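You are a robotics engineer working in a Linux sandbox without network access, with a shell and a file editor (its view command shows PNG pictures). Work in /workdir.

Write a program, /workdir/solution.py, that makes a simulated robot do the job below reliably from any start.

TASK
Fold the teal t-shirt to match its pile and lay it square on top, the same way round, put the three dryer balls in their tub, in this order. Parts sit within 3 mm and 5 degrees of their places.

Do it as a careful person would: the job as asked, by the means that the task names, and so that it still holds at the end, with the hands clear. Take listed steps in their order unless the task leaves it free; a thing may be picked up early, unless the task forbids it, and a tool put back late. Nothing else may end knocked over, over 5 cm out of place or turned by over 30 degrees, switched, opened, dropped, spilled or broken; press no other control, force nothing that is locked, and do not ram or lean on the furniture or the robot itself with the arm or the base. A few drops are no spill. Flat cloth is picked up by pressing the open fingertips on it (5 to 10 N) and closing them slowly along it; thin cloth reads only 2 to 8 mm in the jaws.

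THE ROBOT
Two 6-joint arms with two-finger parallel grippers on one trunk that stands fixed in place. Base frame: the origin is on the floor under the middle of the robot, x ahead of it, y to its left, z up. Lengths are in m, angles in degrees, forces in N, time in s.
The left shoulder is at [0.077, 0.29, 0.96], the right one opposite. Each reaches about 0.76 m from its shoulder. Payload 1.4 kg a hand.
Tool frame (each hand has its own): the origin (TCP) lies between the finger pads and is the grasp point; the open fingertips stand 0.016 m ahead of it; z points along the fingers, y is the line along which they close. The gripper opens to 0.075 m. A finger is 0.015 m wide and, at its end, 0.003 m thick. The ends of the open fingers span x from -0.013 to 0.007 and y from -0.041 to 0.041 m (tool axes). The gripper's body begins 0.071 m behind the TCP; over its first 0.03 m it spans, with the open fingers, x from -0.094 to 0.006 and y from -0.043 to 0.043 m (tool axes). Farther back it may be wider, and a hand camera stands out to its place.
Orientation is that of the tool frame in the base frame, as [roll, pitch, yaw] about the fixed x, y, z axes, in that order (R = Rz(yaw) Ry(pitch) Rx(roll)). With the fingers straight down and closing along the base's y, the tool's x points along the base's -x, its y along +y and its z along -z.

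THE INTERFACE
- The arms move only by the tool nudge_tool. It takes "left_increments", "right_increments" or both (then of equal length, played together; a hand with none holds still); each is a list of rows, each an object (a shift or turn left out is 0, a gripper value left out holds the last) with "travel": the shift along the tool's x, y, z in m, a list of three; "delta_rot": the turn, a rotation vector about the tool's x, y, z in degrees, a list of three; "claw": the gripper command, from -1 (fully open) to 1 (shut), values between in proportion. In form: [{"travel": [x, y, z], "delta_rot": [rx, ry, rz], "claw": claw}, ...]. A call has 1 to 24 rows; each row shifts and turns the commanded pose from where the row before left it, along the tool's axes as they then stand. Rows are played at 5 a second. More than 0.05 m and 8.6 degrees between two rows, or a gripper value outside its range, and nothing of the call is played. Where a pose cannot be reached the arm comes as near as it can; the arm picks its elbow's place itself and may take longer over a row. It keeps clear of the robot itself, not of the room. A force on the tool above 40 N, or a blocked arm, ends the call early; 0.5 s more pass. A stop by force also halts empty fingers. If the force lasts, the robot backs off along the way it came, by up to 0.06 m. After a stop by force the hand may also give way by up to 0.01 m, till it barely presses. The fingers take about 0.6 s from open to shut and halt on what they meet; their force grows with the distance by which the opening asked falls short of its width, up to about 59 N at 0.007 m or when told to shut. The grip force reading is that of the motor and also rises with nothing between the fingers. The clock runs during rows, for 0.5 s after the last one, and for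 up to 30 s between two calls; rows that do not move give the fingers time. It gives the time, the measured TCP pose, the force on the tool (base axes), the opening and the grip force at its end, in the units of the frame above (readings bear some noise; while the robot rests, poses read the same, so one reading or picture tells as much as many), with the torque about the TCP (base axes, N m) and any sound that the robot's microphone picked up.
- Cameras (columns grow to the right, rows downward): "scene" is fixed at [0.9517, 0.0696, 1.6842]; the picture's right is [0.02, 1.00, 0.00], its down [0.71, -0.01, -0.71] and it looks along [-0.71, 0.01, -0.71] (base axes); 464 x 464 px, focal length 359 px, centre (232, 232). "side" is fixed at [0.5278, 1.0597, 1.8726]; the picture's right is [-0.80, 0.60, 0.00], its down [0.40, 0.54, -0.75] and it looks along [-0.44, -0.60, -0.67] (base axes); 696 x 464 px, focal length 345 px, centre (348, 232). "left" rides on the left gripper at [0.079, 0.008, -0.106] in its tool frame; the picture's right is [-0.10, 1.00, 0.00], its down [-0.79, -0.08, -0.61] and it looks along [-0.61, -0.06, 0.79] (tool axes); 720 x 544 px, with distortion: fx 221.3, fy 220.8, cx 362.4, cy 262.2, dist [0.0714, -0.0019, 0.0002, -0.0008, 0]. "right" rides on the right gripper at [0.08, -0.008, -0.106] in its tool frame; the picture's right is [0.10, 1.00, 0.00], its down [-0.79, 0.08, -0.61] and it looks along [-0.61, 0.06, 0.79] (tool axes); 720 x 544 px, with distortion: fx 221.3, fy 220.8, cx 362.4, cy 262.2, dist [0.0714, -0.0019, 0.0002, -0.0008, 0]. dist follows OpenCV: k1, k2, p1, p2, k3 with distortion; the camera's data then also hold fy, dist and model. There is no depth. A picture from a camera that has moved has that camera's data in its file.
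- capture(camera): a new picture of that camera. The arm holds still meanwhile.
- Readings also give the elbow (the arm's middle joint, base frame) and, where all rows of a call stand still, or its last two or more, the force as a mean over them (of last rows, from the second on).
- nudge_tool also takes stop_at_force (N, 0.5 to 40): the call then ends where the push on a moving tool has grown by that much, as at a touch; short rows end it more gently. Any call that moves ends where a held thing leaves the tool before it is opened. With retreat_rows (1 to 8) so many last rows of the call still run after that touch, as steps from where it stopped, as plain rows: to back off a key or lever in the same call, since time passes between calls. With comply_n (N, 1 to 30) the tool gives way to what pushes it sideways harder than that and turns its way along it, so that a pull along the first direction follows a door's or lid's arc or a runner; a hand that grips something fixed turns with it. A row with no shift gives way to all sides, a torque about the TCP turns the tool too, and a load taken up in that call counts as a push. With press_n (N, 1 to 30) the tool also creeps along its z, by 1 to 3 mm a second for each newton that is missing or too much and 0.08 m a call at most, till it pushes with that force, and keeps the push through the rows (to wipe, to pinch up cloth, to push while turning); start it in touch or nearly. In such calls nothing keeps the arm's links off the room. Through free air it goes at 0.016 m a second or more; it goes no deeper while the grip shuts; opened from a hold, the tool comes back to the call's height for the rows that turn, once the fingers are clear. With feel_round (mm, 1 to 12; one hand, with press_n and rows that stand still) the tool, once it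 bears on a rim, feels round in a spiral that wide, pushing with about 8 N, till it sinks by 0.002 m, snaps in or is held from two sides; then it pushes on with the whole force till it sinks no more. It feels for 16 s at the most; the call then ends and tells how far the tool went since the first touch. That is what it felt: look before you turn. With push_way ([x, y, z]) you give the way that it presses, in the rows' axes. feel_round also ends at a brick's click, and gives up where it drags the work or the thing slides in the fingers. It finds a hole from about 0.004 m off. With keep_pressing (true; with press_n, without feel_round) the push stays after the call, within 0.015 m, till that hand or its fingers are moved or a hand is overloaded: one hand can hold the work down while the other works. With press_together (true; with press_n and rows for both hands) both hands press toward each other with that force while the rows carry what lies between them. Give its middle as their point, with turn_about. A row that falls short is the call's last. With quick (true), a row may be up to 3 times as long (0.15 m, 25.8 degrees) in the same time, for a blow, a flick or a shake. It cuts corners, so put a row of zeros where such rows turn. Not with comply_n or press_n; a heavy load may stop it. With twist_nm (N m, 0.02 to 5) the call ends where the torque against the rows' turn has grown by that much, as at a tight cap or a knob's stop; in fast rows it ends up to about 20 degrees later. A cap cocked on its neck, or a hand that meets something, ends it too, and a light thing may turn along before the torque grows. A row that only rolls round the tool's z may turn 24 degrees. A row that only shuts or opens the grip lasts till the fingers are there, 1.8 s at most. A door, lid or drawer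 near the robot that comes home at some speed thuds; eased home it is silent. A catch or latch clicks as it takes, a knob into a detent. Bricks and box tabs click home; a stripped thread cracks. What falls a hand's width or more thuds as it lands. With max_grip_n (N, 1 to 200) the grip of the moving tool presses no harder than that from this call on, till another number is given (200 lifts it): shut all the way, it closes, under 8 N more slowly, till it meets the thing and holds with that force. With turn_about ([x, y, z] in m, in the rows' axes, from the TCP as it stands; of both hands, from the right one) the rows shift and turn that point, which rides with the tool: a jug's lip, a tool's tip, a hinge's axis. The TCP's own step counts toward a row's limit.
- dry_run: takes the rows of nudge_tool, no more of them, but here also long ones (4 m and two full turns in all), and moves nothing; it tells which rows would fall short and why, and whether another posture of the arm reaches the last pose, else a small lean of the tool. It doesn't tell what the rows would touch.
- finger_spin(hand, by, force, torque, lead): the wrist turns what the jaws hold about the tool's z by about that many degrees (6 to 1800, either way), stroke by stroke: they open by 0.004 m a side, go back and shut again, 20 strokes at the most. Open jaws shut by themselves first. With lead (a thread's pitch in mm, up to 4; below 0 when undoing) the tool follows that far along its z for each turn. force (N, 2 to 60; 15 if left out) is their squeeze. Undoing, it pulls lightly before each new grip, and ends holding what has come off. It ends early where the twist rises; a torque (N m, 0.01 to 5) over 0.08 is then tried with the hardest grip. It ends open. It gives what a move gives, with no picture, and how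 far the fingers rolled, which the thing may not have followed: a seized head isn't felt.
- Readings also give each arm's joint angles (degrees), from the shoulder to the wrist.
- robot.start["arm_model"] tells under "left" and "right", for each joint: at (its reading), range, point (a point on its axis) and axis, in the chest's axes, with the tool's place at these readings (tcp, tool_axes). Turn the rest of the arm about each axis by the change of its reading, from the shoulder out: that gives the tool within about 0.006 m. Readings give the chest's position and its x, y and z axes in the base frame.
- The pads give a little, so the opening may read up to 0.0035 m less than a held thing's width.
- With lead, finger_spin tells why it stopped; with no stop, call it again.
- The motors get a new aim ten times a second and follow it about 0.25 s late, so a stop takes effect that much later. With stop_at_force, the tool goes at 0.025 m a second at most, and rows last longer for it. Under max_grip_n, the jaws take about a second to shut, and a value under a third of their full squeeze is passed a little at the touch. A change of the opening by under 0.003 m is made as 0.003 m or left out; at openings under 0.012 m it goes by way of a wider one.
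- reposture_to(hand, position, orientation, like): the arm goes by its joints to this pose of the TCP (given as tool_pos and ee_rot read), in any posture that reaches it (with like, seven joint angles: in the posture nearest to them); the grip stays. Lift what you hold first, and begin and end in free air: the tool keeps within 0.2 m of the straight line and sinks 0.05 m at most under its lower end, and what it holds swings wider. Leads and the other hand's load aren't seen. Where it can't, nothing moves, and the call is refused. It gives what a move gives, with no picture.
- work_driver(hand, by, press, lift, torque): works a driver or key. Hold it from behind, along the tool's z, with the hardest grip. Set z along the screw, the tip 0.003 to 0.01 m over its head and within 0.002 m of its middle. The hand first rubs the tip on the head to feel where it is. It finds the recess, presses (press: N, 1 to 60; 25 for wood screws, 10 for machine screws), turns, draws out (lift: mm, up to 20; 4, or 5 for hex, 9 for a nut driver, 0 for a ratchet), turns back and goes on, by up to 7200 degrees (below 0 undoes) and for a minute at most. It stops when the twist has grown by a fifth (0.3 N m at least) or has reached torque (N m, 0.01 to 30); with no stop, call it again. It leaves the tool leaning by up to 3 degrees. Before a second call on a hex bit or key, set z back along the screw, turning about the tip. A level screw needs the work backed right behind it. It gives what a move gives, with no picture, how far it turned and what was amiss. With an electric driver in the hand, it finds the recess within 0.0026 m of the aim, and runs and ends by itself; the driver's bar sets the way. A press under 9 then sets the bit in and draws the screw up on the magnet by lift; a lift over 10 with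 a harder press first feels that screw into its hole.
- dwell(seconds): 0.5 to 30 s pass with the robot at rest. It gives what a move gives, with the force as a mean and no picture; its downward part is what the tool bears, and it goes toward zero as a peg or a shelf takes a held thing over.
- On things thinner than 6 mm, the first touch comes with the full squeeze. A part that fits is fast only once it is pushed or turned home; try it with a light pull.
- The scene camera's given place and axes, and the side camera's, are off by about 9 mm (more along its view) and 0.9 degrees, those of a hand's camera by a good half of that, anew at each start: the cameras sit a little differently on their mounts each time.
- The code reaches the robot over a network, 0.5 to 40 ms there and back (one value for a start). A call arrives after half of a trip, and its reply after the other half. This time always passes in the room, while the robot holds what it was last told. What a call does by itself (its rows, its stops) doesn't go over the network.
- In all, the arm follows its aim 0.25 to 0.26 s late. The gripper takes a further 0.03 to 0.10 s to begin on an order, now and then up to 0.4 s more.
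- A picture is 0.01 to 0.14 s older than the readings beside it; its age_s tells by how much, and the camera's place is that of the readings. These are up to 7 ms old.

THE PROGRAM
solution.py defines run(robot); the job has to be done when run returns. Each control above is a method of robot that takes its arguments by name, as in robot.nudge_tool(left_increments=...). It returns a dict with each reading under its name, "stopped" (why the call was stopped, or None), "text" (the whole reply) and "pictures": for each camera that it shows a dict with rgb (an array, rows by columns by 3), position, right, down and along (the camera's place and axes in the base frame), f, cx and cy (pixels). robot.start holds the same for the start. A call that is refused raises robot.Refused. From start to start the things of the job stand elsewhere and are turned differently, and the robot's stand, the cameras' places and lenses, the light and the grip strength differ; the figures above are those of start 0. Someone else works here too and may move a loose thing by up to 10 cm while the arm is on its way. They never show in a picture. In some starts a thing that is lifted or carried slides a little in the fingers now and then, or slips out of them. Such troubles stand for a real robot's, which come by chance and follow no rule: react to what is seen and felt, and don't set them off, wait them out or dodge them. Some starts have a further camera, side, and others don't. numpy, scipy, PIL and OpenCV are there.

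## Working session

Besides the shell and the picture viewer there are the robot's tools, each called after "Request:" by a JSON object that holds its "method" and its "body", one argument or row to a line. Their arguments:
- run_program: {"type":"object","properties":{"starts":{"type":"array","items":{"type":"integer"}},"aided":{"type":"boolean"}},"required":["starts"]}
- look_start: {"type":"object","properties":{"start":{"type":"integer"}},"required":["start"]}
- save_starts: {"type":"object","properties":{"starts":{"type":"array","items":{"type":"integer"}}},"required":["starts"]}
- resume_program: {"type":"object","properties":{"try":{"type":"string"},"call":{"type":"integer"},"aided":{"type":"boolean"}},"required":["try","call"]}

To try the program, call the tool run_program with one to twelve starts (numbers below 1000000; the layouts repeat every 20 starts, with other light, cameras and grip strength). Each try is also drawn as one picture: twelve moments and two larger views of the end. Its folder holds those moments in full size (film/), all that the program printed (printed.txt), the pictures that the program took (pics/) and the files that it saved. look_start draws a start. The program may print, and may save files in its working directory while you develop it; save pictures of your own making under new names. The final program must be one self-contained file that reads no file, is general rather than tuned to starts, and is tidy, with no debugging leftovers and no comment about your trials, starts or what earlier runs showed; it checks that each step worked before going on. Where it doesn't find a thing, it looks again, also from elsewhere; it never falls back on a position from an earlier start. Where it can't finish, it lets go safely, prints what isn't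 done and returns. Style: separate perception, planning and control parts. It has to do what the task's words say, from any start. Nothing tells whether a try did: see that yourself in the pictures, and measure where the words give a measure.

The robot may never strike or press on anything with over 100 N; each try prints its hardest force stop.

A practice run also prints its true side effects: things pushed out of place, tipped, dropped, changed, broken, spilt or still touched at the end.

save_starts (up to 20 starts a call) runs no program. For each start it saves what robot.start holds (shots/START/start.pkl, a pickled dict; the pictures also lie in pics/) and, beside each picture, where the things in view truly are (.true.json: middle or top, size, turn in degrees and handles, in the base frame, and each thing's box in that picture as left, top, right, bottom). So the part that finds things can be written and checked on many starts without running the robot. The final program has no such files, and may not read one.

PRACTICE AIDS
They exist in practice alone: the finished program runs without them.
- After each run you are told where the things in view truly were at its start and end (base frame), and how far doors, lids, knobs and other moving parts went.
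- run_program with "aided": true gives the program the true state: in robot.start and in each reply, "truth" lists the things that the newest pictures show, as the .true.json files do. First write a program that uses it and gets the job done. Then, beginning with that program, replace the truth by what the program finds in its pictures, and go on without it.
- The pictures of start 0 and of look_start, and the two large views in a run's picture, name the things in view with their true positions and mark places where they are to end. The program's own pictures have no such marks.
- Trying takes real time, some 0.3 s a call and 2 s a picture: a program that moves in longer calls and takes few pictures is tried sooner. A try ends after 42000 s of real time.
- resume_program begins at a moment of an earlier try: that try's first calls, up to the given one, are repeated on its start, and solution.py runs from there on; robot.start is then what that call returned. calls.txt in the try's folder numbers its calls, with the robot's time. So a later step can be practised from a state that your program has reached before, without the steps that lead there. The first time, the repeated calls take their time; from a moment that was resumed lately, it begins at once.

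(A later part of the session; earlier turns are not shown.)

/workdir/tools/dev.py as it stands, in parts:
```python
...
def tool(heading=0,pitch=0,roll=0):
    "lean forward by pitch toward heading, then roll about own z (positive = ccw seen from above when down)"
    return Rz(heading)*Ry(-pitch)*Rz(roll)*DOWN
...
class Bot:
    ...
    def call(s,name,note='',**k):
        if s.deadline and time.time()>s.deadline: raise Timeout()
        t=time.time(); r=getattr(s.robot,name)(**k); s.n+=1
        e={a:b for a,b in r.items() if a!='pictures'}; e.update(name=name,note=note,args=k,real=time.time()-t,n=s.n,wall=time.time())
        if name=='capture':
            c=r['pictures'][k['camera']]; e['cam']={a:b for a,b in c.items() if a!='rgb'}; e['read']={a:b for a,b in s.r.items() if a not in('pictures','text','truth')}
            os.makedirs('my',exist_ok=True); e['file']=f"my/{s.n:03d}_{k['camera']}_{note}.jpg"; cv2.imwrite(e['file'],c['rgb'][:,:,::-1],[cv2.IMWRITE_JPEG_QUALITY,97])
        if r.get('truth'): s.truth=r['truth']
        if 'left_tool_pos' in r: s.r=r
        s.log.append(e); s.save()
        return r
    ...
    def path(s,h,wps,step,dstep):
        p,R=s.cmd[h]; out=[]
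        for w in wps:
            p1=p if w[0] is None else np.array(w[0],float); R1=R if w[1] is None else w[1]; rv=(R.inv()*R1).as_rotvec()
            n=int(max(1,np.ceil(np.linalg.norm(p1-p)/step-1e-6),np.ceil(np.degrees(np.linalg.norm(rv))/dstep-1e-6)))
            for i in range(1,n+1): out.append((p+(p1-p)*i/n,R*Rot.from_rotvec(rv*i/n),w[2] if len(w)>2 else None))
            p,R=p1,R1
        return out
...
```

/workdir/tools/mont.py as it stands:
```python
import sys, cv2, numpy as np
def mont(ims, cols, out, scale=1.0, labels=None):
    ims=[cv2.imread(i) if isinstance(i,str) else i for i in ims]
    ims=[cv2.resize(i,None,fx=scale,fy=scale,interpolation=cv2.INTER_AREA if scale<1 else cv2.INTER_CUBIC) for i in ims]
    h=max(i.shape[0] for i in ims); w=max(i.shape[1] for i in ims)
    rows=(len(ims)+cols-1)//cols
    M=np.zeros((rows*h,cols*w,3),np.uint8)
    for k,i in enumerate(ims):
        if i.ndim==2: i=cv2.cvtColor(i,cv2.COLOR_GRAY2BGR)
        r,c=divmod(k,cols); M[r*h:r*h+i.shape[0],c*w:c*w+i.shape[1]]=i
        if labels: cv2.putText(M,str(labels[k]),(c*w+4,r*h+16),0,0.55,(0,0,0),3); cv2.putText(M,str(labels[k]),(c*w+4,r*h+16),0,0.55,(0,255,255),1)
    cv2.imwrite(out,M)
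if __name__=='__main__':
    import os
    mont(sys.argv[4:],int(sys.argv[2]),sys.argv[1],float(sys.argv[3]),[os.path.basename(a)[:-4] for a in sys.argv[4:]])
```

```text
truly, at the start (base frame, m): teal t-shirt middle [0.44, 0.2, 0.777], its own corners (two of the hem, then the upper outer ends) [[0.452, 0.133, 0.742], [0.422, 0.177, 0.742], [0.433, 0.309, 0.741], [0.503, 0.187, 0.745]], the middle of its top edge [0.446, 0.23, 0.803], 17% lying open; dryer ball middle [0.55, -0.11, 0.773], turned -90.0 degrees; dryer ball middle [0.535, -0.19, 0.773], turned -50.0 degrees; dryer ball middle [0.47, -0.13, 0.773], turned -10.0 degrees; folded teal t-shirt middle [0.404, -0.371, 0.771], turned -88.0 degrees; folded teal t-shirt middle [0.414, -0.377, 0.75], turned -90.0 degrees
truly, at the end (base frame, m): teal t-shirt middle [0.422, 0.338, 0.758], its own corners (two of the hem, then the upper outer ends) [[0.376, 0.131, 0.742], [0.421, 0.233, 0.769], [0.393, 0.539, 0.755], [0.526, 0.192, 0.744]], the middle of its top edge [0.342, 0.347, 0.746], 30% lying open; dryer ball middle [0.55, -0.11, 0.773], turned -90.0 degrees; dryer ball middle [0.535, -0.19, 0.773], turned -50.0 degrees; dryer ball middle [0.47, -0.13, 0.773], turned -10.0 degrees
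[-11.1, 5.8, -4.9] w=0.0483  stops so far: 1, the hardest at 103 N
59 above t=51.9 real=2 rows=1 l:[0.4166, 0.1142, 0.8488] e=[ 6  6 -7] a=1.0 F=[8.5, -4.5, 0.7] w=0.0512  stops so far: 1, the hardest at 103 N
61 down t=55.5 real=144 rows=10 l:[0.4167, 0.1156, 0.7598] e=[ 6  8 13] a=1.1 F=[0.7, -0.4, 6.9] w=0.0053  stops so far: 1, the hardest at 103 N
63 lift t=57.9 real=86 rows=9 l:[0.4249, 0.1113, 1.4193] e=[  5  11 -11] a=2.1 F=[-3.5, 5.1, -11.3] w=0.005  stops so far: 1, the hardest at 103 N
   TRUTH hang {'centre': [0.467, 0.08, 1.183], 'own_corners': [[0.4, 0.079, 0.934], [0.447, 0.035, 1.096], [0.437, 0.102, 1.403], [0.512, 0.036, 0.992]], 'neck': [0.395, 0.064, 1.222], 'lies_open': 0.11, 'top_z': 1.441}
67 lay t=62.0 real=134 rows=17 l:[0.4145, 0.5421, 0.7843] e=[-6  2 -6] a=1.1 F=[-7.1, -5.9, 1.8] w=0.005  stops so far: 1, the hardest at 103 N
68 open t=64.0 real=66 rows=1 l:[0.416, 0.5402, 0.7855] e=[-4  0 -5] a=1.1 F=[9.7, 6.8, -1.7] w=0.0483  stops so far: 1, the hardest at 103 N
69 rise t=65.6 real=34 rows=5 l:[0.3006, 0.3042, 1.1537] e=[ 1  4 -6] a=1.0 F=[-3.2, 2.3, -6.0] w=0.0483  stops so far: 1, the hardest at 103 N
   TRUTH laid2 {'centre': [0.422, 0.338, 0.758], 'own_corners': [[0.376, 0.133, 0.745], [0.421, 0.233, 0.769], [0.393, 0.539, 0.755], [0.526, 0.191, 0.744]], 'neck': [0.342, 0.346, 0.746], 'lies_open': 0.29, 'top_z': 0.796}
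74 to t=67.0 real=3 rows=3 l:[0.3778, 0.1419, 0.9416] e=[ 2  9 -8] a=0.9 F=[-6.5, 3.8, -3.5] w=0.0483  stops so far: 1, the hardest at 103 N
75 above t=67.8 real=3 rows=1 l:[0.3816, 0.1603, 0.851] e=[ 1  8 -5] a=0.8 F=[0.7, 0.1, 1.9] w=0.0483  stops so far: 1, the hardest at 103 N
77 down t=69.2 real=28 rows=10 l:[0.3854, 0.1565, 0.7591] e=[ 5  4 12] a=0.8 F=[7.2, -2.3, -2.2] w=0.0483 stopped in row 4 (left hand): the force on the tool passed its limit at 49 N (the readings are from after the stop); the commanded pose is now the measured one stops so far: 2, the hardest at 103 N stopped in row 4 (left hand): the force on the tool passed its limit at 49 N (the readings are from after the stop); the commanded pose is now the measured one
79 lift t=71.8 real=35 rows=9 l:[0.4209, 0.1022, 1.4295] e=[1 2 0] a=0.5 F=[-4.3, 4.1, -13.2] w=0.0483  stops so far: 2, the hardest at 103 N
   TRUTH hang {'centre': [0.422, 0.338, 0.758], 'own_corners': [[0.376, 0.131, 0.742], [0.421, 0.233, 0.769], [0.393, 0.539, 0.755], [0.526, 0.192, 0.744]], 'neck': [0.342, 0.347, 0.746], 'lies_open': 0.3, 'top_z': 0.796}
wall 16:07:35

start 15: the program ran to its end; ended at 83 s after 85 calls; force stops 2, the hardest at 218 N; side effects: wash tee is still touched; picture: runs/005_start15/film.png
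truly, at the start (base frame, m): teal t-shirt middle [0.44, 0.2, 0.777], its own corners (two of the hem, then the upper outer ends) [[0.452, 0.133, 0.742], [0.422, 0.177, 0.742], [0.433, 0.309, 0.741], [0.503, 0.187, 0.745]], the middle of its top edge [0.446, 0.23, 0.803], 17% lying open; dryer ball middle [0.55, -0.11, 0.773], turned -90.0 degrees; dryer ball middle [0.535, -0.19, 0.773], turned -50.0 degrees; dryer ball middle [0.47, -0.13, 0.773], turned -10.0 degrees; folded teal t-shirt middle [0.385, -0.37, 0.771], turned -92.0 degrees; folded teal t-shirt middle [0.394, -0.38, 0.75], turned -95.0 degrees
truly, at the end (base frame, m): teal t-shirt middle [0.449, 0.074, 1.102], its own corners (two of the hem, then the upper outer ends) [[0.429, 0.107, 1.393], [0.402, 0.151, 1.091], [0.486, 0.014, 0.86], [0.505, 0.081, 1.051]], the middle of its top edge [0.428, 0.073, 0.934], 10% lying open; dryer ball middle [0.55, -0.11, 0.773], turned -90.0 degrees; dryer ball middle [0.535, -0.19, 0.773], turned -50.0 degrees; dryer ball middle [0.47, -0.13, 0.773], turned -10.0 degrees
6, 0.1, 1.2] w=0.0488 stopped in row 2 (left hand): the force on the tool passed its limit at 67 N (the readings are from after the stop); the commanded pose is now the measured one stops so far: 2, the hardest at 218 N stopped in row 2 (left hand): the force on the tool passed its limit at 67 N (the readings are from after the stop); the commanded pose is now the measured one
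63 press t=60.2 real=151 rows=8 l:[0.3704, 0.2441, 0.758] e=[ 1  4 -3] a=1.3 F=[0.5, 0.6, 13.2] w=0.0044  stops so far: 2, the hardest at 218 N
65 lift t=62.7 real=63 rows=9 l:[0.4222, 0.1142, 1.4092] e=[  2  14 -21] a=1.7 F=[3.3, -2.7, 7.1] w=0.0042  stops so far: 2, the hardest at 218 N
   TRUTH hang {'centre': [0.452, 0.087, 1.21], 'own_corners': [[0.425, 0.1, 0.946], [0.473, 0.061, 1.018], [0.506, 0.08, 1.287], [0.398, 0.071, 1.123]], 'neck': [0.425, 0.089, 1.395], 'lies_open': 0.07, 'top_z': 1.439}
69 lay t=66.7 real=85 rows=17 l:[0.419, 0.534, 0.7717] e=[ -1  -6 -18] a=1.5 F=[-7.8, -6.4, 3.0] w=0.004  stops so far: 2, the hardest at 218 N
70 open t=68.6 real=44 rows=1 l:[0.4187, 0.5323, 0.7722] e=[ -1  -8 -18] a=2.1 F=[2.1, 1.1, 0.2] w=0.0486  stops so far: 2, the hardest at 218 N
71 rise t=70.2 real=28 rows=5 l:[0.2972, 0.3013, 1.1464] e=[ -3   1 -14] a=1.4 F=[-4.6, 1.7, -7.9] w=0.0486  stops so far: 2, the hardest at 218 N
   TRUTH laid2 {'centre': [0.434, 0.367, 0.761], 'own_corners': [[0.38, 0.15, 0.75], [0.46, 0.225, 0.746], [0.482, 0.435, 0.741], [0.428, 0.256, 0.786]], 'neck': [0.448, 0.507, 0.758], 'lies_open': 0.27, 'top_z': 0.811}
76 to t=71.4 real=3 rows=3 l:[0.3761, 0.1516, 0.9348] e=[ -4   2 -15] a=0.8 F=[-6.2, 3.6, -3.1] w=0.0486  stops so far: 2, the hardest at 218 N
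77 above t=72.2 real=2 rows=1 l:[0.3808, 0.1696, 0.8422] e=[ -4   0 -14] a=0.8 F=[1.7, 0.0, 0.9] w=0.0486  stops so far: 2, the hardest at 218 N
79 down t=73.1 real=9 rows=2 l:[0.3848, 0.1667, 0.7596] e=[ 0 -3 -4] a=1.3 F=[0.7, 0.4, 5.9] w=0.0486  stops so far: 2, the hardest at 218 N
80 press t=80.4 real=200 rows=8 l:[0.3842, 0.1702, 0.7586] e=[-1  1 -5] a=0.2 F=[-1.3, 1.9, 11.3] w=0.0036  stops so far: 2, the hardest at 218 N
82 lift t=82.7 real=40 rows=9 l:[0.4206, 0.1094, 1.4038] e=[  1   9 -26] a=1.5 F=[2.4, 0.9, 2.3] w=0.003  stops so far: 2, the hardest at 218 N
   TRUTH hang {'centre': [0.449, 0.074, 1.102], 'own_corners': [[0.429, 0.107, 1.393], [0.402, 0.151, 1.091], [0.486, 0.014, 0.86], [0.505, 0.081, 1.051]], 'neck': [0.428, 0.073, 0.934], 'lies_open': 0.1, 'top_z': 1.417}
wall 16:15:57

start 17: the program ran to its end; ended at 51 s after 82 calls; force stops 0; side effects: wash tee pile was pushed out of place; picture: runs/005_start17/film.png
truly, at the start (base frame, m): teal t-shirt middle [0.44, 0.2, 0.777], its own corners (two of the hem, then the upper outer ends) [[0.452, 0.133, 0.742], [0.422, 0.177, 0.742], [0.433, 0.309, 0.741], [0.503, 0.187, 0.745]], the middle of its top edge [0.446, 0.23, 0.803], 17% lying open; dryer ball middle [0.55, -0.11, 0.773], turned -90.0 degrees; dryer ball middle [0.535, -0.19, 0.773], turned -50.0 degrees; dryer ball middle [0.47, -0.13, 0.773], turned -10.0 degrees; folded teal t-shirt middle [0.407, -0.388, 0.771], turned -83.0 degrees; folded teal t-shirt middle [0.421, -0.389, 0.75], turned -86.0 degrees
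truly, at the end (base frame, m): teal t-shirt middle [0.45, 0.222, 0.756], its own corners (two of the hem, then the upper outer ends) [[0.585, 0.067, 0.754], [0.506, 0.108, 0.742], [0.367, 0.411, 0.741], [0.516, 0.235, 0.749]], the middle of its top edge [0.41, 0.327, 0.748], 36% lying open; dryer ball middle [0.55, -0.11, 0.773], turned -90.0 degrees; dryer ball middle [0.535, -0.19, 0.773], turned -50.0 degrees; dryer ball middle [0.47, -0.13, 0.773], turned -10.0 degrees; folded teal t-shirt middle [0.428, -0.38, 0.75], turned -85.0 degrees; folded teal t-shirt middle [0.505, -0.373, 0.771], turned -87.0 degrees; dryer ball board middle [0.59, -0.15, 0.744], turned -90.0 degrees
w 2: joint 4 at its end (1 is at the shoulder); short by 0.057 m and 0.0 degrees) stops so far: 1
   TRUTH hang {'centre': [0.45, 0.222, 0.756], 'own_corners': [[0.585, 0.067, 0.754], [0.506, 0.108, 0.742], [0.367, 0.411, 0.741], [0.516, 0.235, 0.749]], 'neck': [0.41, 0.327, 0.748], 'lies_open': 0.36, 'top_z': 0.799}
67 lay t=44.0 real=4 rows=17 l:[0.5209, 0.4649, 0.8277] e=[101 -75  38] a=12.4 F=[-12.8, -5.4, -1.0] w=0.0403  left hand out of reach, approached as far as the arm can: row 1 (row 1: joint 4 at its end (1 is at the shoulder); short by 0.02 m and 5.0 degrees) stops so far: 1
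68 open t=45.1 real=4 rows=1 l:[0.5178, 0.4618, 0.826] e=[ 98 -78  36] a=12.4 F=[-12.4, -5.3, -1.6] w=0.0483  stops so far: 1
69 rise t=46.0 real=3 rows=5 l:[0.5141, 0.4606, 0.8321] e=[ 214  161 -328] a=34.1 F=[9.0, 2.7, -2.7] w=0.0483  left hand out of reach, approached as far as the arm can: row 1 (row 1: joint 4 at its end (1 is at the shoulder); short by 0.094 m and 0.0 degrees) stops so far: 1
   TRUTH laid2 {'centre': [0.45, 0.222, 0.756], 'own_corners': [[0.585, 0.067, 0.754], [0.506, 0.108, 0.742], [0.367, 0.411, 0.741], [0.516, 0.235, 0.749]], 'neck': [0.41, 0.327, 0.748], 'lies_open': 0.36, 'top_z': 0.799}
74 to t=47.0 real=2 rows=4 l:[0.5189, 0.4431, 0.8253] e=[  86  440 -125] a=20.4 F=[-13.8, -6.0, -1.2] w=0.0483  left hand out of reach, approached as far as the arm can: row 1 (row 1: joint 4 at its end (1 is at the shoulder); short by 0.071 m and 6.0 degrees) stops so far: 1
75 above t=48.3 real=3 rows=1 l:[0.5056, 0.4392, 0.7572] e=[ 71 416 -99] a=20.9 F=[13.2, 5.0, 6.1] w=0.051  stops so far: 1
77 down t=49.8 real=4 rows=10 l:[0.5032, 0.4399, 0.7618] e=[ 69 417  15] a=22.6 F=[-1.8, -0.9, 2.2] w=0.0398 stopped in row 5 (left hand): the arm was blocked (hand on something outside); the commanded pose is now the measured one stops so far: 2 stopped in row 5 (left hand): the arm was blocked (hand on something outside); the commanded pose is now the measured one
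79 lift t=50.8 real=3 rows=10 l:[0.5257, 0.4456, 0.853] e=[ 106  346 -577] a=103.0 F=[2.8, 1.5, -1.3] w=0.0398  left hand out of reach, approached as far as the arm can: row 2 (row 2: joint 4 at its end (1 is at the shoulder); short by 0.035 m and 0.0 degrees) stops so far: 2
   TRUTH hang {'centre': [0.45, 0.222, 0.756], 'own_corners': [[0.585, 0.067, 0.754], [0.506, 0.108, 0.742], [0.367, 0.411, 0.741], [0.516, 0.235, 0.749]], 'neck': [0.41, 0.327, 0.748], 'lies_open': 0.36, 'top_z': 0.799}
wall 15:54:08
```

```bash
cd /workdir
for s in 1 13 15 14 8 10 6; do echo == $s; grep -m2 -B1 "stopped in row" runs/005_start$s/printed.txt | cut -c1-260; done; for s in 5 17; do echo == $s; grep -m1 -B2 "out of reach" runs/005_start$s/printed.txt | cut -c1-330; done; head -24 /tmp/top.txt | tail -12
```

```text
== 1
13 cal4 t=6.2 real=36 rows=4 l:[0.4616, -0.025, 0.7679] e=[-138 -125 -182] a=23.7 F=[-6.2, 4.4, 5.2] w=0.0748 r:[0.4209, -0.4567, 0.7939] e=[-129 -157 -156] a=22.0 F=[-4.4, -0.3, 6.5] w=0.0748 
16 totouch t=7.8 real=58 rows=5 l:[0.3044, 0.2876, 0.7736] e=[ -96 -162  -11] a=15.1 F=[0.7, -1.0, 0.4] w=0.075 r:[0.1789, -0.2499, 0.7619] e=[-141 -150  -23] a=20.5 F=[-4.2, 0.6, 3.1] w=0.075 stopped in row 5 (right hand): the force on the tool passed its lim
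--
77 above t=64.5 real=2 rows=1 l:[0.3085, 0.2201, 0.8498] e=[-20  55  -6] a=4.4 F=[2.5, 0.6, 1.8] w=0.0484  stops so far: 1, the hardest at 94 N
79 down t=65.9 real=13 rows=4 l:[0.3197, 0.218, 0.7594] e=[-9 53 11] a=5.1 F=[-0.3, -0.6, -0.3] w=0.0484 stopped in row 4 (left hand): the force on the tool passed its limit at 68 N (the readings are from after the stop); the commanded pose is now the measured
== 13
13 cal4 t=6.6 real=19 rows=4 l:[0.5612, 0.0705, 0.8632] e=[-39 -30 -87] a=8.9 F=[11.0, -3.8, 0.6] w=0.075 r:[0.4925, -0.3791, 0.867] e=[-58 -79 -83] a=9.9 F=[8.6, -3.8, 0.8] w=0.075 
16 totouch t=8.4 real=57 rows=5 l:[0.3522, 0.4281, 0.7578] e=[-48 -22 -27] a=7.5 F=[0.9, 0.3, 0.7] w=0.075 r:[0.249, -0.1786, 0.7594] e=[-71 -79 -26] a=10.2 F=[-0.2, 0.0, 0.3] w=0.075 stopped in row 5 (left hand): the force on the tool passed its limit at 213 
== 15
13 cal4 t=6.5 real=4 rows=4 l:[0.5858, 0.0806, 0.9] e=[-14 -19 -50] a=4.3 F=[-7.9, 3.0, -1.3] w=0.075 r:[0.4944, -0.3759, 0.8533] e=[-56 -76 -97] a=9.8 F=[-5.7, 0.8, -1.2] w=0.075 
16 totouch t=8.1 real=13 rows=5 l:[0.3978, 0.4113, 0.8634] e=[ -2 -39  78] a=2.0 F=[3.0, 1.0, 0.5] w=0.075 r:[0.2465, -0.1732, 0.7542] e=[-74 -73 -31] a=10.5 F=[1.6, 0.0, 0.1] w=0.075 stopped in row 5 (right hand): the force on the tool passed its limit at 218
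--
60 above t=55.5 real=2 rows=1 l:[0.3641, 0.2425, 0.8278] e=[ -8   0 -28] a=1.1 F=[1.8, -0.6, 1.6] w=0.0488  stops so far: 1, the hardest at 218 N
62 down t=56.7 real=24 rows=2 l:[0.3699, 0.2406, 0.7614] e=[-2 -2 -3] a=0.7 F=[-0.6, 0.1, 1.2] w=0.0488 stopped in row 2 (left hand): the force on the tool passed its limit at 67 N (the readings are from after the stop); the commanded pose is now the measured 
== 14
13 cal4 t=6.6 real=4 rows=4 l:[0.5879, 0.0869, 0.9162] e=[-12 -13 -34] a=3.1 F=[-2.5, 1.3, -1.9] w=0.075 r:[0.4398, -0.4463, 0.8] e=[-110 -146 -150] a=18.3 F=[1.0, 0.6, -1.2] w=0.075 
16 totouch t=8.2 real=8 rows=5 l:[0.4088, 0.406, 0.8778] e=[  9 -44  93] a=2.3 F=[-8.8, -2.8, -1.8] w=0.075 r:[0.1913, -0.2474, 0.7557] e=[-129 -147  -29] a=17.6 F=[-2.1, -0.3, 0.4] w=0.075 stopped in row 5 (right hand): the force on the tool passed its limit 
--
75 above t=67.8 real=3 rows=1 l:[0.3816, 0.1603, 0.851] e=[ 1  8 -5] a=0.8 F=[0.7, 0.1, 1.9] w=0.0483  stops so far: 1, the hardest at 103 N
77 down t=69.2 real=28 rows=10 l:[0.3854, 0.1565, 0.7591] e=[ 5  4 12] a=0.8 F=[7.2, -2.3, -2.2] w=0.0483 stopped in row 4 (left hand): the force on the tool passed its limit at 49 N (the readings are from after the stop); the commanded pose is now the measure
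== 8
43 above t=32.5 real=2 rows=1 l:[0.4495, 0.2989, 0.8068] e=[-30 -21 -49] a=5.3 F=[1.4, -0.9, 2.2] w=0.0485 
45 down t=33.7 real=20 rows=10 l:[0.4511, 0.2999, 0.7606] e=[-28 -20  14] a=3.9 F=[0.3, -0.4, 0.2] w=0.0485 stopped in row 4 (left hand): the force on the tool passed its limit at 64 N (the readings are from after the stop); the commanded pose is now the measu
== 10
13 cal4 t=6.1 real=60 rows=4 l:[0.3775, 0.0262, 0.7629] e=[-222  -74 -187] a=40.9 F=[-3.1, -9.4, 16.0] w=0.0742 r:[0.4019, -0.4557, 0.787] e=[-148 -156 -163] a=26.7 F=[-6.9, -0.6, 11.1] w=0.0749 
16 totouch t=7.7 real=104 rows=5 l:[0.2251, 0.3528, 0.7859] e=[-175  -97    1] a=22.4 F=[-0.7, -0.9, 1.0] w=0.0751 r:[0.1876, -0.2519, 0.7431] e=[-132 -152  -42] a=20.3 F=[-0.8, -0.4, -0.6] w=0.0751 stopped in row 5 (right hand): the force on the tool passed i
--
77 above t=70.4 real=2 rows=1 l:[0.4265, 0.2091, 0.8459] e=[  3   2 -10] a=0.8 F=[1.5, -0.1, 3.2] w=0.049  stops so far: 1, the hardest at 59 N
79 down t=71.8 real=14 rows=4 l:[0.4258, 0.2104, 0.7602] e=[ 2  4 12] a=0.7 F=[-2.2, 1.5, 0.0] w=0.049 stopped in row 4 (left hand): the force on the tool passed its limit at 52 N (the readings are from after the stop); the commanded pose is now the measured o
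== 6
77 above t=76.7 real=2 rows=1 l:[0.4361, 0.0803, 0.8359] e=[ -9   7 -20] a=1.4 F=[12.6, -7.7, -0.2] w=0.0486 
79 down t=77.9 real=13 rows=2 l:[0.4413, 0.0781, 0.7638] e=[-4  5  0] a=2.1 F=[3.2, -1.7, 1.3] w=0.0486 stopped in row 2 (left hand): the force on the tool passed its limit at 60 N (the readings are from after the stop); the commanded pose is now the measured 
== 5
wall 15:39:58
1 cal0 t=0.9 real=2 rows=4 l:[0.2698, 0.1594, 1.074] e=[-30 -91 -86] a=17.7 F=[-1.4, 0.1, -2.0] w=0.0749 r:[0.2705, -0.399, 1.043] e=[ -29 -149 -117] a=19.6 F=[-4.2, 2.3, -5.6] w=0.0749  left hand out of reach, approached as far as the arm can: row 1 (row 1: joint 4 at its end (1 is at the shoulder); short by 0.024 m and 3.0 deg
== 17
wall 15:39:59
1 cal0 t=0.8 real=2 rows=4 l:[0.2733, 0.1393, 1.0496] e=[ -27 -111 -110] a=19.4 F=[-1.2, -0.3, -1.0] w=0.075 r:[0.2616, -0.4305, 1.0566] e=[ -38 -180 -103] a=23.4 F=[-2.9, 2.3, -3.9] w=0.075  right hand out of reach, approached as far as the arm can: row 1 (row 1: joint 4 at its end (1 is at the shoulder); short by 0.034 m and 4
%Cpu(s):  0.0 us,  0.0 sy,  0.0 ni,100.0 id,  0.0 wa,  0.0 hi,  0.0 si,  0.0 st 
MiB Mem :   3984.7 total,   3306.8 free,    616.3 used,    279.1 buff/cache     
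MiB Swap:      0.0 total,      0.0 free,      0.0 used.   3368.4 avail Mem 

  PID USER      PR  NI    VIRT    RES    SHR S  %CPU  %MEM     TIME+ COMMAND
    1 root      10 -10   72068  17940   9996 S   0.0   0.4   0:05.55 process_a+
    2 root      20   0       0      0      0 S   0.0   0.0   0:00.00 kthreadd
    3 root      20   0       0      0      0 S   0.0   0.0   0:00.00 pool_work+
    4 root       0 -20       0      0      0 I   0.0   0.0   0:00.00 kworker/R+
    5 root       0 -20       0      0      0 I   0.0   0.0   0:00.00 kworker/R+
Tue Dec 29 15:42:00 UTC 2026
%Cpu(s):  2.4 us,  0.0 sy,  0.0 ni, 97.6 id,  0.0 wa,  0.0 hi,  0.0 si,  0.0 st 
```

```bash
cd /workdir; grep -v TRUTH runs/005_start0/printed.txt | cut -c1-215 | head -32
```

```text
wall 15:39:55
1 cal0 t=1.5 real=4 rows=4 l:[0.304, 0.2371, 1.1417] e=[  4 -13 -18] a=2.6 F=[-2.0, 0.1, -1.5] w=0.075 r:[0.2842, -0.3254, 1.1038] e=[-16 -75 -56] a=9.9 F=[-0.1, 0.7, -0.4] w=0.075  left hand out of reach, approache
4 cal1 t=2.7 real=4 rows=3 l:[0.4214, 0.0865, 1.0674] e=[  1 -14 -33] a=3.5 F=[0.9, 0.0, 0.2] w=0.075 r:[0.3929, -0.4963, 1.0239] e=[-27 -76 -76] a=10.1 F=[7.1, -6.3, 2.9] w=0.075 
7 cal2 t=4.1 real=4 rows=4 l:[0.4364, 0.3359, 0.888] e=[-14 -14 -32] a=3.3 F=[9.2, 1.6, 0.1] w=0.075 r:[0.2732, -0.2293, 0.8629] e=[-57 -79 -57] a=9.3 F=[6.4, 2.4, -1.3] w=0.075 
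10 cal3 t=5.5 real=22 rows=4 l:[0.3203, 0.0332, 0.8982] e=[-10 -17 -22] a=3.1 F=[-2.4, 1.3, 0.6] w=0.075 r:[0.3027, -0.4311, 0.8593] e=[-57 -81 -61] a=9.5 F=[5.7, -2.8, -1.2] w=0.075 
13 cal4 t=7.0 real=5 rows=4 l:[0.5929, 0.091, 0.9145] e=[ -7  -9 -35] a=3.0 F=[-1.4, 1.5, -0.1] w=0.075 r:[0.4981, -0.3792, 0.8573] e=[-52 -79 -93] a=9.6 F=[-2.5, -0.6, -2.1] w=0.075 
16 totouch t=8.6 real=5 rows=5 l:[0.381, 0.4404, 0.7573] e=[-19 -10 -28] a=3.6 F=[1.2, -0.2, 3.6] w=0.075 r:[0.2495, -0.1678, 0.7525] e=[-70 -68 -33] a=9.9 F=[2.6, -5.5, 25.8] w=0.0745 
17 z0.77 t=9.4 real=2 rows=3 l:[0.3808, 0.4403, 0.7567] e=[-19 -10 -13] a=3.5 F=[2.0, 2.1, 7.7] w=0.075 r:[0.2495, -0.168, 0.7525] e=[-70 -68 -18] a=9.9 F=[3.6, -4.6, 23.1] w=0.0746  right hand out of reach, approac
18 z0.76 t=10.1 real=2 rows=3 l:[0.3808, 0.4402, 0.7564] e=[-19 -10  -4] a=3.5 F=[3.0, 2.7, 11.2] w=0.075 r:[0.2495, -0.168, 0.7525] e=[-70 -68  -8] a=9.9 F=[4.9, -4.8, 24.0] w=0.0746  right hand out of reach, appro
19 z0.755 t=10.8 real=2 rows=3 l:[0.3808, 0.4404, 0.7562] e=[-19 -10   1] a=3.5 F=[3.5, 2.3, 13.8] w=0.075 r:[0.2496, -0.1681, 0.7523] e=[-70 -68  -3] a=9.9 F=[3.2, -4.5, 23.3] w=0.0746  right hand out of reach, app
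20 z0.75 t=11.6 real=2 rows=3 l:[0.3808, 0.4406, 0.7559] e=[-19  -9   6] a=3.2 F=[0.2, 1.4, 18.7] w=0.0748 r:[0.2496, -0.1681, 0.7523] e=[-70 -68   2] a=9.9 F=[4.0, -4.3, 23.4] w=0.0746  right hand out of reach, app
21 z0.745 t=12.3 real=2 rows=3 l:[0.3808, 0.4407, 0.7558] e=[-19  -9  11] a=3.2 F=[0.4, 1.6, 19.6] w=0.075 r:[0.2497, -0.1681, 0.7523] e=[-70 -68   7] a=9.9 F=[3.7, -4.2, 23.1] w=0.0746  right hand out of reach, app
22 z0.74 t=13.1 real=2 rows=3 l:[0.3808, 0.4407, 0.7555] e=[-19  -9  15] a=3.2 F=[-1.6, 0.4, 21.9] w=0.075 r:[0.2497, -0.1681, 0.7523] e=[-70 -68  12] a=9.9 F=[3.3, -4.8, 23.2] w=0.0746  right hand out of reach, app
27 up t=14.6 real=4 rows=4 l:[0.3886, 0.4365, 0.9007] e=[-11 -14 -29] a=3.5 F=[-1.3, -0.3, -3.5] w=0.075 r:[0.2679, -0.1714, 0.9026] e=[-52 -71 -17] a=10.6 F=[-1.4, 0.1, -3.9] w=0.075 
28 overheap t=15.7 real=3 rows=3 l:[0.4055, 0.1845, 0.9031] e=[-15 -16 -27] a=2.7 F=[-12.2, 3.6, -1.9] w=0.075 r:[0.2936, -0.1528, 1.1094] e=[ -6 -73 -51] a=14.8 F=[3.0, -0.3, -2.9] w=0.075  right hand out of reach,
29 heap t=16.7 real=32 rows=2 l:[0.4028, 0.1849, 0.8073] e=[-18 -15 -25] a=2.8 F=[1.9, -0.7, 3.1] w=0.075 
30 shut t=18.8 real=128 rows=1 l:[0.4016, 0.1869, 0.8058] e=[-19 -13 -26] a=3.1 F=[1.0, 0.7, 1.0] w=0.0085 
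31 lift t=21.0 real=138 rows=8 l:[0.438, 0.089, 1.394] e=[ 18 -11 -36] a=4.8 F=[2.6, -3.1, 6.2] w=0.0078 
35 lay t=25.0 real=383 rows=17 l:[0.4029, 0.5194, 0.7813] e=[-17 -21  -9] a=3.1 F=[-2.7, -4.8, 7.6] w=0.0077 
36 open t=26.8 real=72 rows=1 l:[0.4018, 0.5162, 0.7895] e=[-18 -24  -1] a=3.7 F=[-1.0, 0.2, 0.4] w=0.049 
37 rise t=28.4 real=41 rows=5 l:[0.3049, 0.285, 1.1408] e=[  5 -15 -19] a=2.9 F=[-3.4, 3.3, -6.5] w=0.049 
42 to t=29.7 real=5 rows=3 l:[0.487, 0.2971, 0.9092] e=[-16 -14 -41] a=3.1 F=[11.8, -0.9, 1.8] w=0.049  left hand out of reach, approached as far as the arm can: row 3 (row 3: joint 4 at its end (1 is at the shoulde
43 above t=30.4 real=2 rows=1 l:[0.4711, 0.3162, 0.8308] e=[-22 -12 -25] a=1.6 F=[5.0, -0.1, 2.3] w=0.049 
45 down t=31.4 real=14 rows=2 l:[0.4764, 0.3145, 0.7573] e=[-16 -14  -7] a=0.6 F=[6.5, -0.5, 8.4] w=0.049 
46 press t=37.0 real=182 rows=8 l:[0.4763, 0.3232, 0.757] e=[-16  -5  -7] a=2.8 F=[-1.7, 0.6, 10.7] w=0.0031 
48 lift t=39.6 real=96 rows=10 l:[0.431, 0.1243, 1.4095] e=[ 11  24 -20] a=3.8 F=[-5.7, 4.2, -12.5] w=0.0031 
52 lay t=43.7 real=119 rows=17 l:[0.4138, 0.525, 0.7613] e=[ -6 -15 -29] a=3.5 F=[-10.3, -7.3, 4.1] w=0.0031 
53 open t=45.1 real=40 rows=1 l:[0.4142, 0.5237, 0.7628] e=[ -6 -16 -27] a=3.6 F=[0.3, 0.1, -0.4] w=0.0491 
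54 rise t=46.6 real=30 rows=5 l:[0.3044, 0.3128, 1.1404] e=[  4  13 -20] a=3.3 F=[-4.7, 1.6, -8.3] w=0.0491 
59 to t=48.0 real=3 rows=3 l:[0.4519, 0.126, 0.9261] e=[ -7   8 -24] a=3.6 F=[-12.6, 4.9, -5.3] w=0.0491 
60 above t=48.7 real=2 rows=1 l:[0.4506, 0.1366, 0.8393] e=[ -5  -1 -17] a=3.1 F=[2.3, -2.9, 2.5] w=0.0491 
62 down t=49.7 real=14 rows=2 l:[0.451, 0.1336, 0.761] e=[-5 -4 -3] a=2.9 F=[1.6, -0.3, 6.8] w=0.0491 
```

```bash
cd /workdir; ls runs/005_start0/my | tr '\n' ' '; python3 -c "
import sys,glob; sys.path.insert(0,'tools')
from mont import *
F=[]
for s in (0,6,2): F+=[glob.glob(f'runs/005_start{s}/my/*left_laid2*')[0],sorted(glob.glob(f'runs/005_start{s}/my/*right_hang*'))[2]]
mont([cv2.imread(f)[:400] for f in F],2,'view/a.png',1.1)
"
```

```text
002_left_cal0.jpg 003_right_cal0.jpg 005_left_cal1.jpg 006_right_cal1.jpg 008_left_cal2.jpg 009_right_cal2.jpg 011_left_cal3.jpg 012_right_cal3.jpg 014_left_cal4.jpg 015_right_cal4.jpg 023_left_touch.jpg 024_right_touch.jpg 025_scene_touch.jpg 026_side_touch.jpg 032_side_hang.jpg 033_scene_hang.jpg 034_right_hang.jpg 038_side_laid0.jpg 039_scene_laid0.jpg 040_right_laid0.jpg 041_left_laid0.jpg 044_left_above.jpg 047_left_pinched.jpg 049_side_hang.jpg 050_scene_hang.jpg 051_right_hang.jpg 055_side_laid1.jpg 056_scene_laid1.jpg 057_right_laid1.jpg 058_left_laid1.jpg 061_left_above.jpg 064_left_pinched.jpg 066_side_hang.jpg 067_scene_hang.jpg 068_right_hang.jpg 072_side_laid2.jpg 073_scene_laid2.jpg 074_right_laid2.jpg 075_left_laid2.jpg 078_left_above.jpg 081_left_pinched.jpg 083_side_hang.jpg 084_scene_hang.jpg 085_right_hang.jpg 
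```

View /workdir/view/a.png

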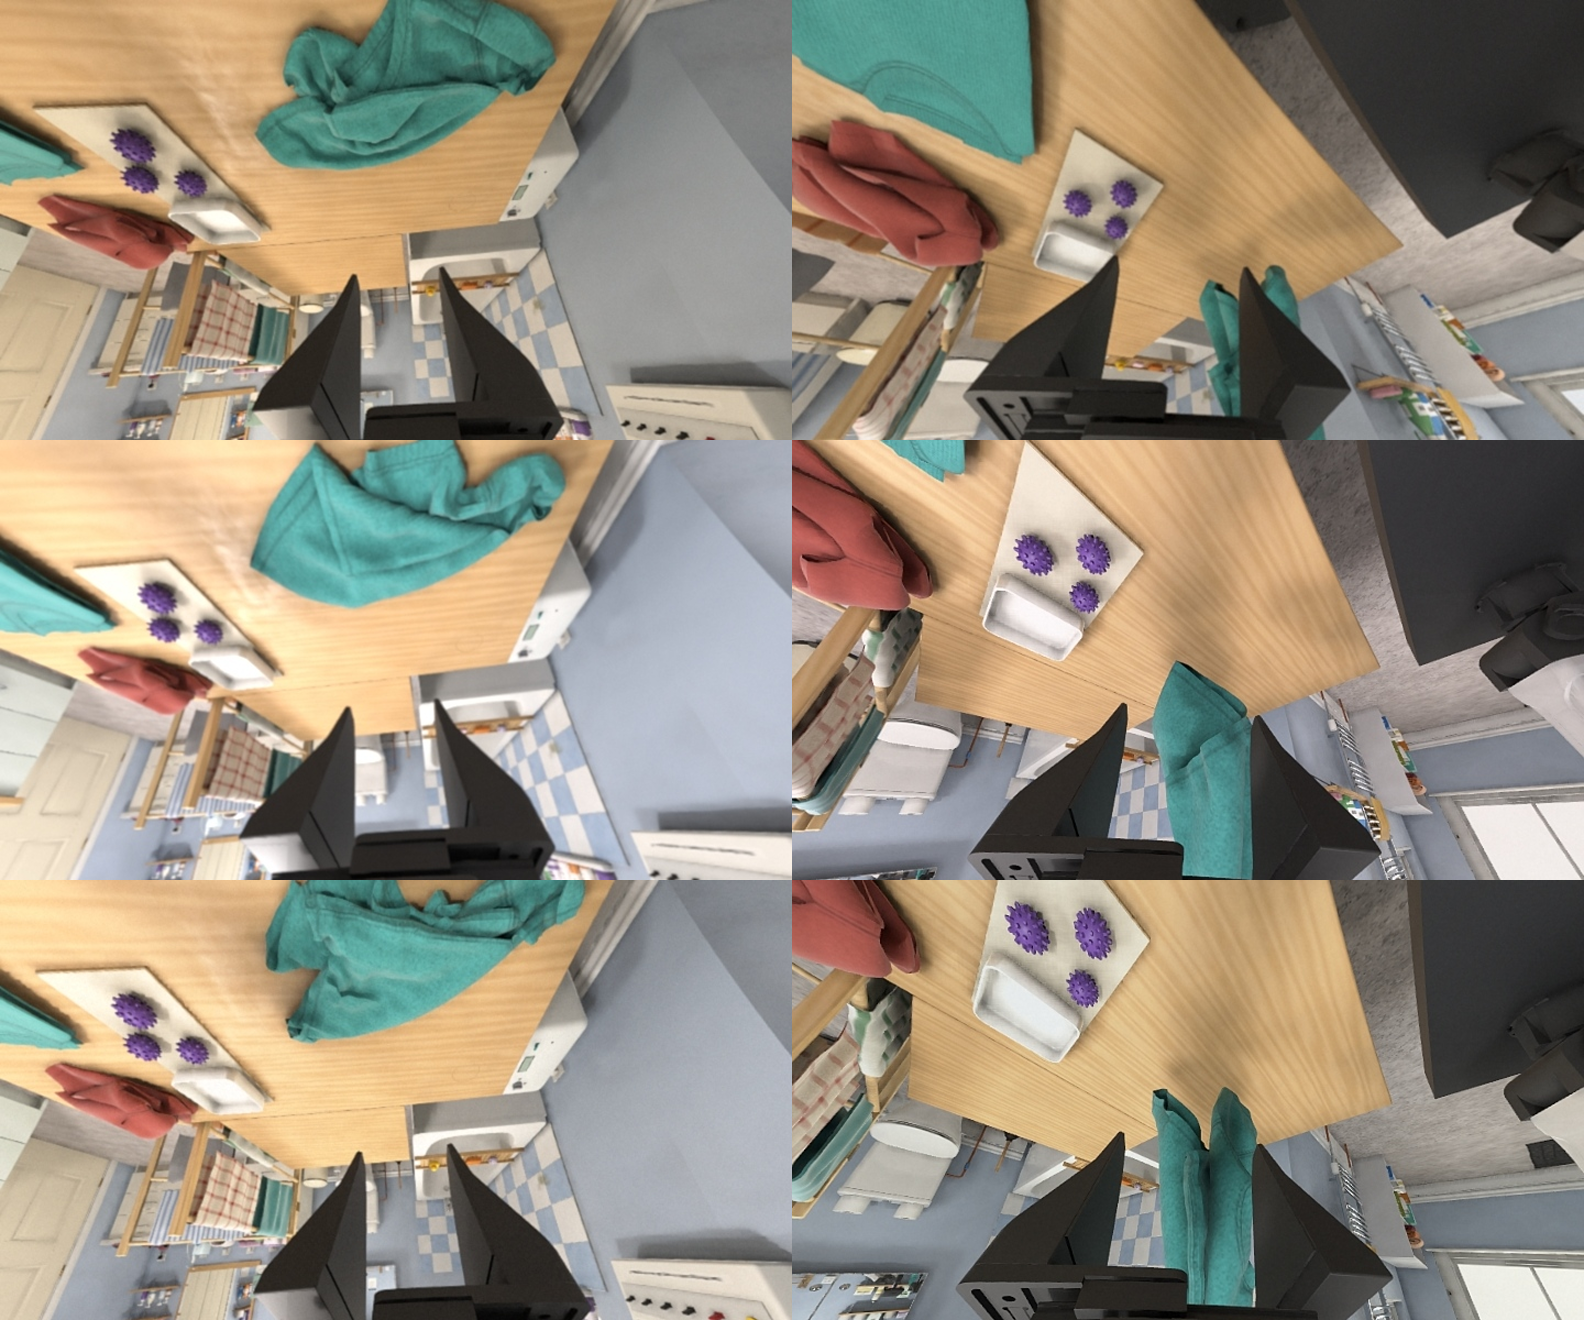

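```bash
cd /workdir; python3 - <<'E'
import pickle,glob,numpy as np,sys
sys.path.insert(0,'tools')
from mont import *
D={}
for f in sorted(glob.glob('runs/005_*/log.pkl')):
    L=pickle.load(open(f,'rb')); seq=[]; tp=0
    for e in L:
        for t in e.get('truth',[]) or []:
            if t['name']=='teal t-shirt':
                P=np.vstack([t['own_corners'],t['neck']])
                for i in range(5):
                    for j in range(i): D.setdefault((j,i),[]).append(np.linalg.norm(P[i]-P[j]))
                if e['note']=='hang' and e['args'].get('camera')=='right':
                    g=np.array(e['read']['left_tool_pos']); d=np.linalg.norm(P-g,axis=1)
                    seq.append(f"{'HhSsN'[d.argmin()]}{d.min()*100:.0f}>{'HhSsN'[P[:,2].argmin()]}{(g[2]-P[:,2].min())*100:.0f}" if t['top_z']>1 else '-')
    T=[(e['note'],round(e['t']-p['t'],1)) for p,e in zip([x for x in L if 't' in x],[x for x in L if 't' in x][1:]) if e['note'] in('press','shut') or (e['note']=='down' and len(e['args']['left_increments'])>5)]
    print(f.split('/')[1],seq,T)
print({'HhSsN'[a]+'HhSsN'[b]:round(float(max(v)),3) for (a,b),v in D.items()})
F=[]
for s,k in ((0,2),(0,3),(6,2),(6,3),(2,1),(2,2),(10,3),(15,3)):
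    F.append(sorted(glob.glob(f'runs/005_start{s}/my/*side_hang*'))[k])
ims=[]
for f in F:
    L=pickle.load(open(f.split('my/')[0]+'log.pkl','rb')); e=[e for e in L if e.get('file')=='my/'+f.split('my/')[1]][0]; c=e['cam']
    q=np.array([c['right'],c['down'],c['along']])@(np.array([0.43,0.1,1.15])-c['position']); u=q[:2]/q[2]*c['f']+[c['cx'],c['cy']]; s=int(0.7*c['f']/q[2])
    ims.append(cv2.resize(cv2.getRectSubPix(cv2.imread(f),(s,s),tuple(u)),(380,380),interpolation=cv2.INTER_CUBIC))
mont(ims,4,'view/a.png')
E
```

```text
005_start0 ['h11>s17', 's5>h50', 'S2>H50', 'H2>S48'] [('shut', 2.1), ('press', 5.6), ('press', 12.2), ('press', 3.1)]
005_start1 ['s12>N26', 'N7>H50', 'H8>S49', 'S5>H51'] [('shut', 1.9), ('shut', 1.2), ('shut', 5.5), ('shut', 5.6)]
005_start10 ['S10>H40', 'H1>S45', 'N7>H46', 'H2>S49'] [('shut', 5.5), ('shut', 5.6), ('shut', 1.7), ('shut', 1.7)]
005_start13 ['h10>s37', 's2>h49', '-', 'S9>H44'] [('shut', 2.1), ('shut', 1.8), ('shut', 1.1), ('shut', 1.7)]
005_start14 ['N3>H31', 'H1>S53', 'S2>H49', '-'] [('shut', 5.5), ('down', 3.0), ('down', 3.6), ('down', 1.4)]
005_start15 ['N3>H30', 'h4>N39', 'N3>H46', 'H1>S54'] [('shut', 5.5), ('press', 7.9), ('press', 3.5), ('press', 7.3)]
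005_start17 ['-', '-', '-', '-'] [('shut', 5.6), ('down', 2.9), ('down', 1.6), ('down', 1.5)]
005_start2 ['N5>H42', 'h3>s49', 's1>h52', '-'] [('shut', 2.5), ('down', 3.3), ('down', 18.0), ('down', 3.0)]
005_start4 ['h16>S31', 's7>h51', 'h5>s46', '-'] [('shut', 2.5), ('shut', 1.5), ('shut', 1.7), ('shut', 1.9)]
005_start5 ['-', '-', '-', '-'] [('shut', 1.1), ('down', 0.8), ('down', 0.8), ('down', 0.7)]
005_start6 ['h14>S28', 'S2>H55', 's1>h48', 'h3>s51'] [('shut', 5.5), ('press', 12.2), ('press', 4.5), ('press', 7.8)]
005_start8 ['h9>H17', '-', 's1>h53', '-'] [('shut', 2.7), ('down', 1.2), ('down', 13.0), ('down', 2.8)]
{'Hh': 0.315, 'HS': 0.546, 'hS': 0.38, 'Hs': 0.393, 'hs': 0.542, 'Ss': 0.508, 'HN': 0.503, 'hN': 0.47, 'SN': 0.276, 'sN': 0.275}
```

View /workdir/view/a.png

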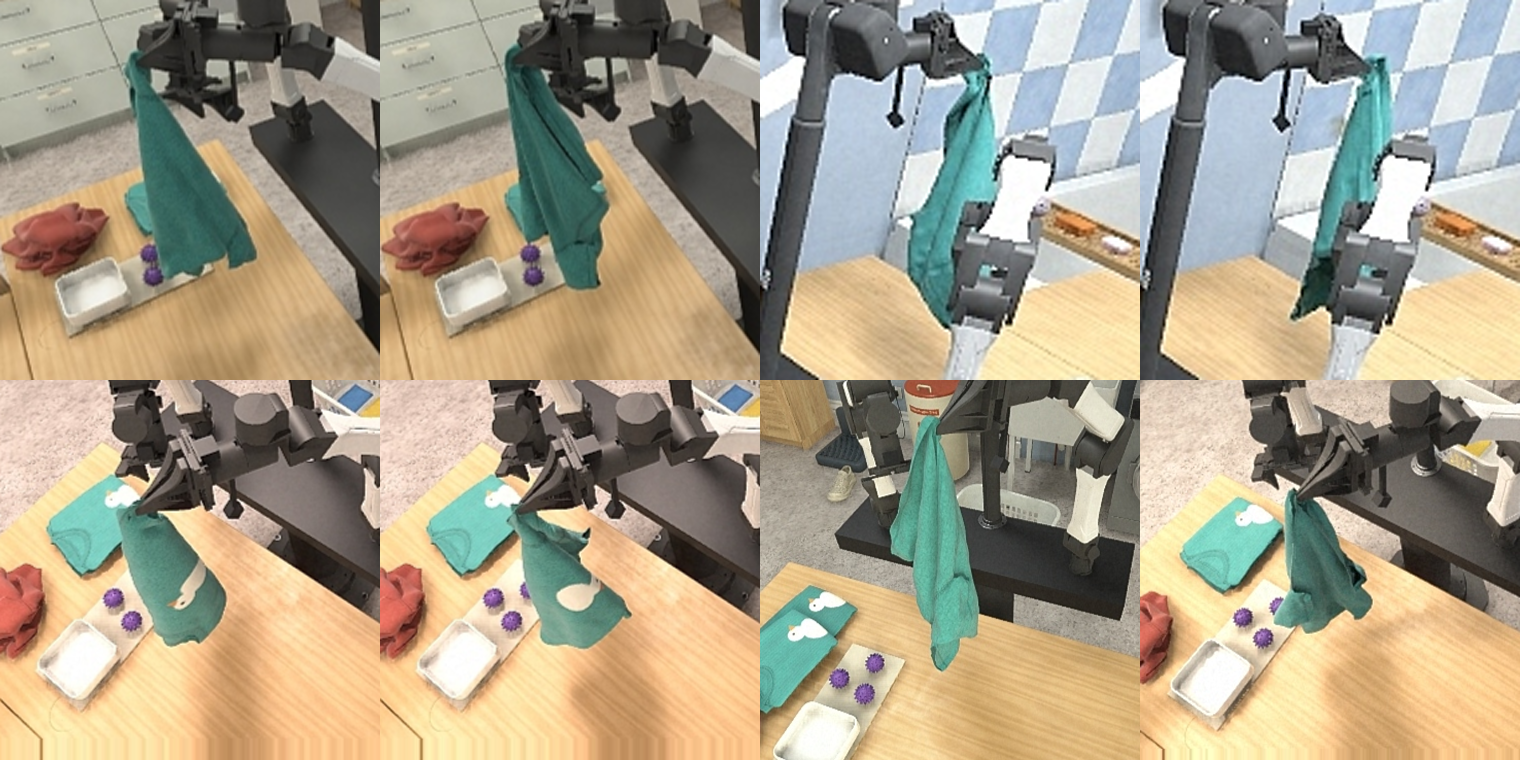

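```bash
cd /workdir
cat > tools/cam.py <<'E'
import numpy as np, cv2
from scipy.spatial.transform import Rotation as Rot
def axes(c): return np.array([c['right'],c['down'],c['along']],float)
def proj(c,P,R=None,pos=None):
    R=axes(c) if R is None else R; pos=np.array(c['position']) if pos is None else pos
    q=(np.asarray(P,float)-pos)@R.T; z=np.maximum(q[...,2:],1e-3); x=q[...,:2]/z
    if 'dist' in c:
        k=c['dist']; r2=np.minimum((x**2).sum(-1,keepdims=True),9); a,b=x[...,:1],x[...,1:]
        x=x*(1+k[0]*r2+k[1]*r2**2)+np.concatenate([2*k[2]*a*b+k[3]*(r2+2*a*a),k[2]*(r2+2*b*b)+2*k[3]*a*b],-1)
    return x*[c['f'],c.get('fy',c['f'])]+[c['cx'],c['cy']]
def ortho(c,im,z=0.74,x=(0.15,0.95),y=(-0.7,0.75),res=0.002,R=None,pos=None):
    X,Y=np.meshgrid(np.arange(x[1],x[0],-res),np.arange(y[1],y[0],-res),indexing='ij')
    u=proj(c,np.stack([X,Y,np.full_like(X,z)],-1),R,pos).astype(np.float32)-0.5
    return cv2.remap(im,u[...,0],u[...,1],cv2.INTER_LINEAR)
E
python3 - <<'E'
import sys,pickle,json; sys.path.insert(0,'tools')
from cam import *
O=[]
for i in range(40):
    d=pickle.load(open(f'shots/{i}/start.pkl','rb'))
    for k in('scene','side'):
        c=d['pictures'][k]
        if c['along'][2]>-0.6: continue
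        o=ortho(c,c['rgb'][:,:,::-1].copy(),x=(0.0,1.1),y=(-0.8,0.8)).astype(np.float32); o[o.sum(-1)==0]=np.nan; O.append(o)
M=np.nan_to_num(np.nanmedian(np.array(O),0)).astype(np.uint8)
for v in np.arange(0,1.1,0.1): r=int((1.1-v)/0.002); cv2.line(M,(0,r),(800,r),(255,0,0),1); cv2.putText(M,f'{v:.1f}',(2,r-2),0,0.4,(0,0,255))
for v in np.arange(-0.7,0.8,0.1): r=int((0.8-v)/0.002); cv2.line(M,(r,0),(r,550),(255,0,0),1); cv2.putText(M,f'{v:.1f}',(r+1,10),0,0.4,(0,0,255))
cv2.imwrite('view/a.png',cv2.resize(M,None,fx=1.4,fy=1.4))
E
```

```text
(no output)
```

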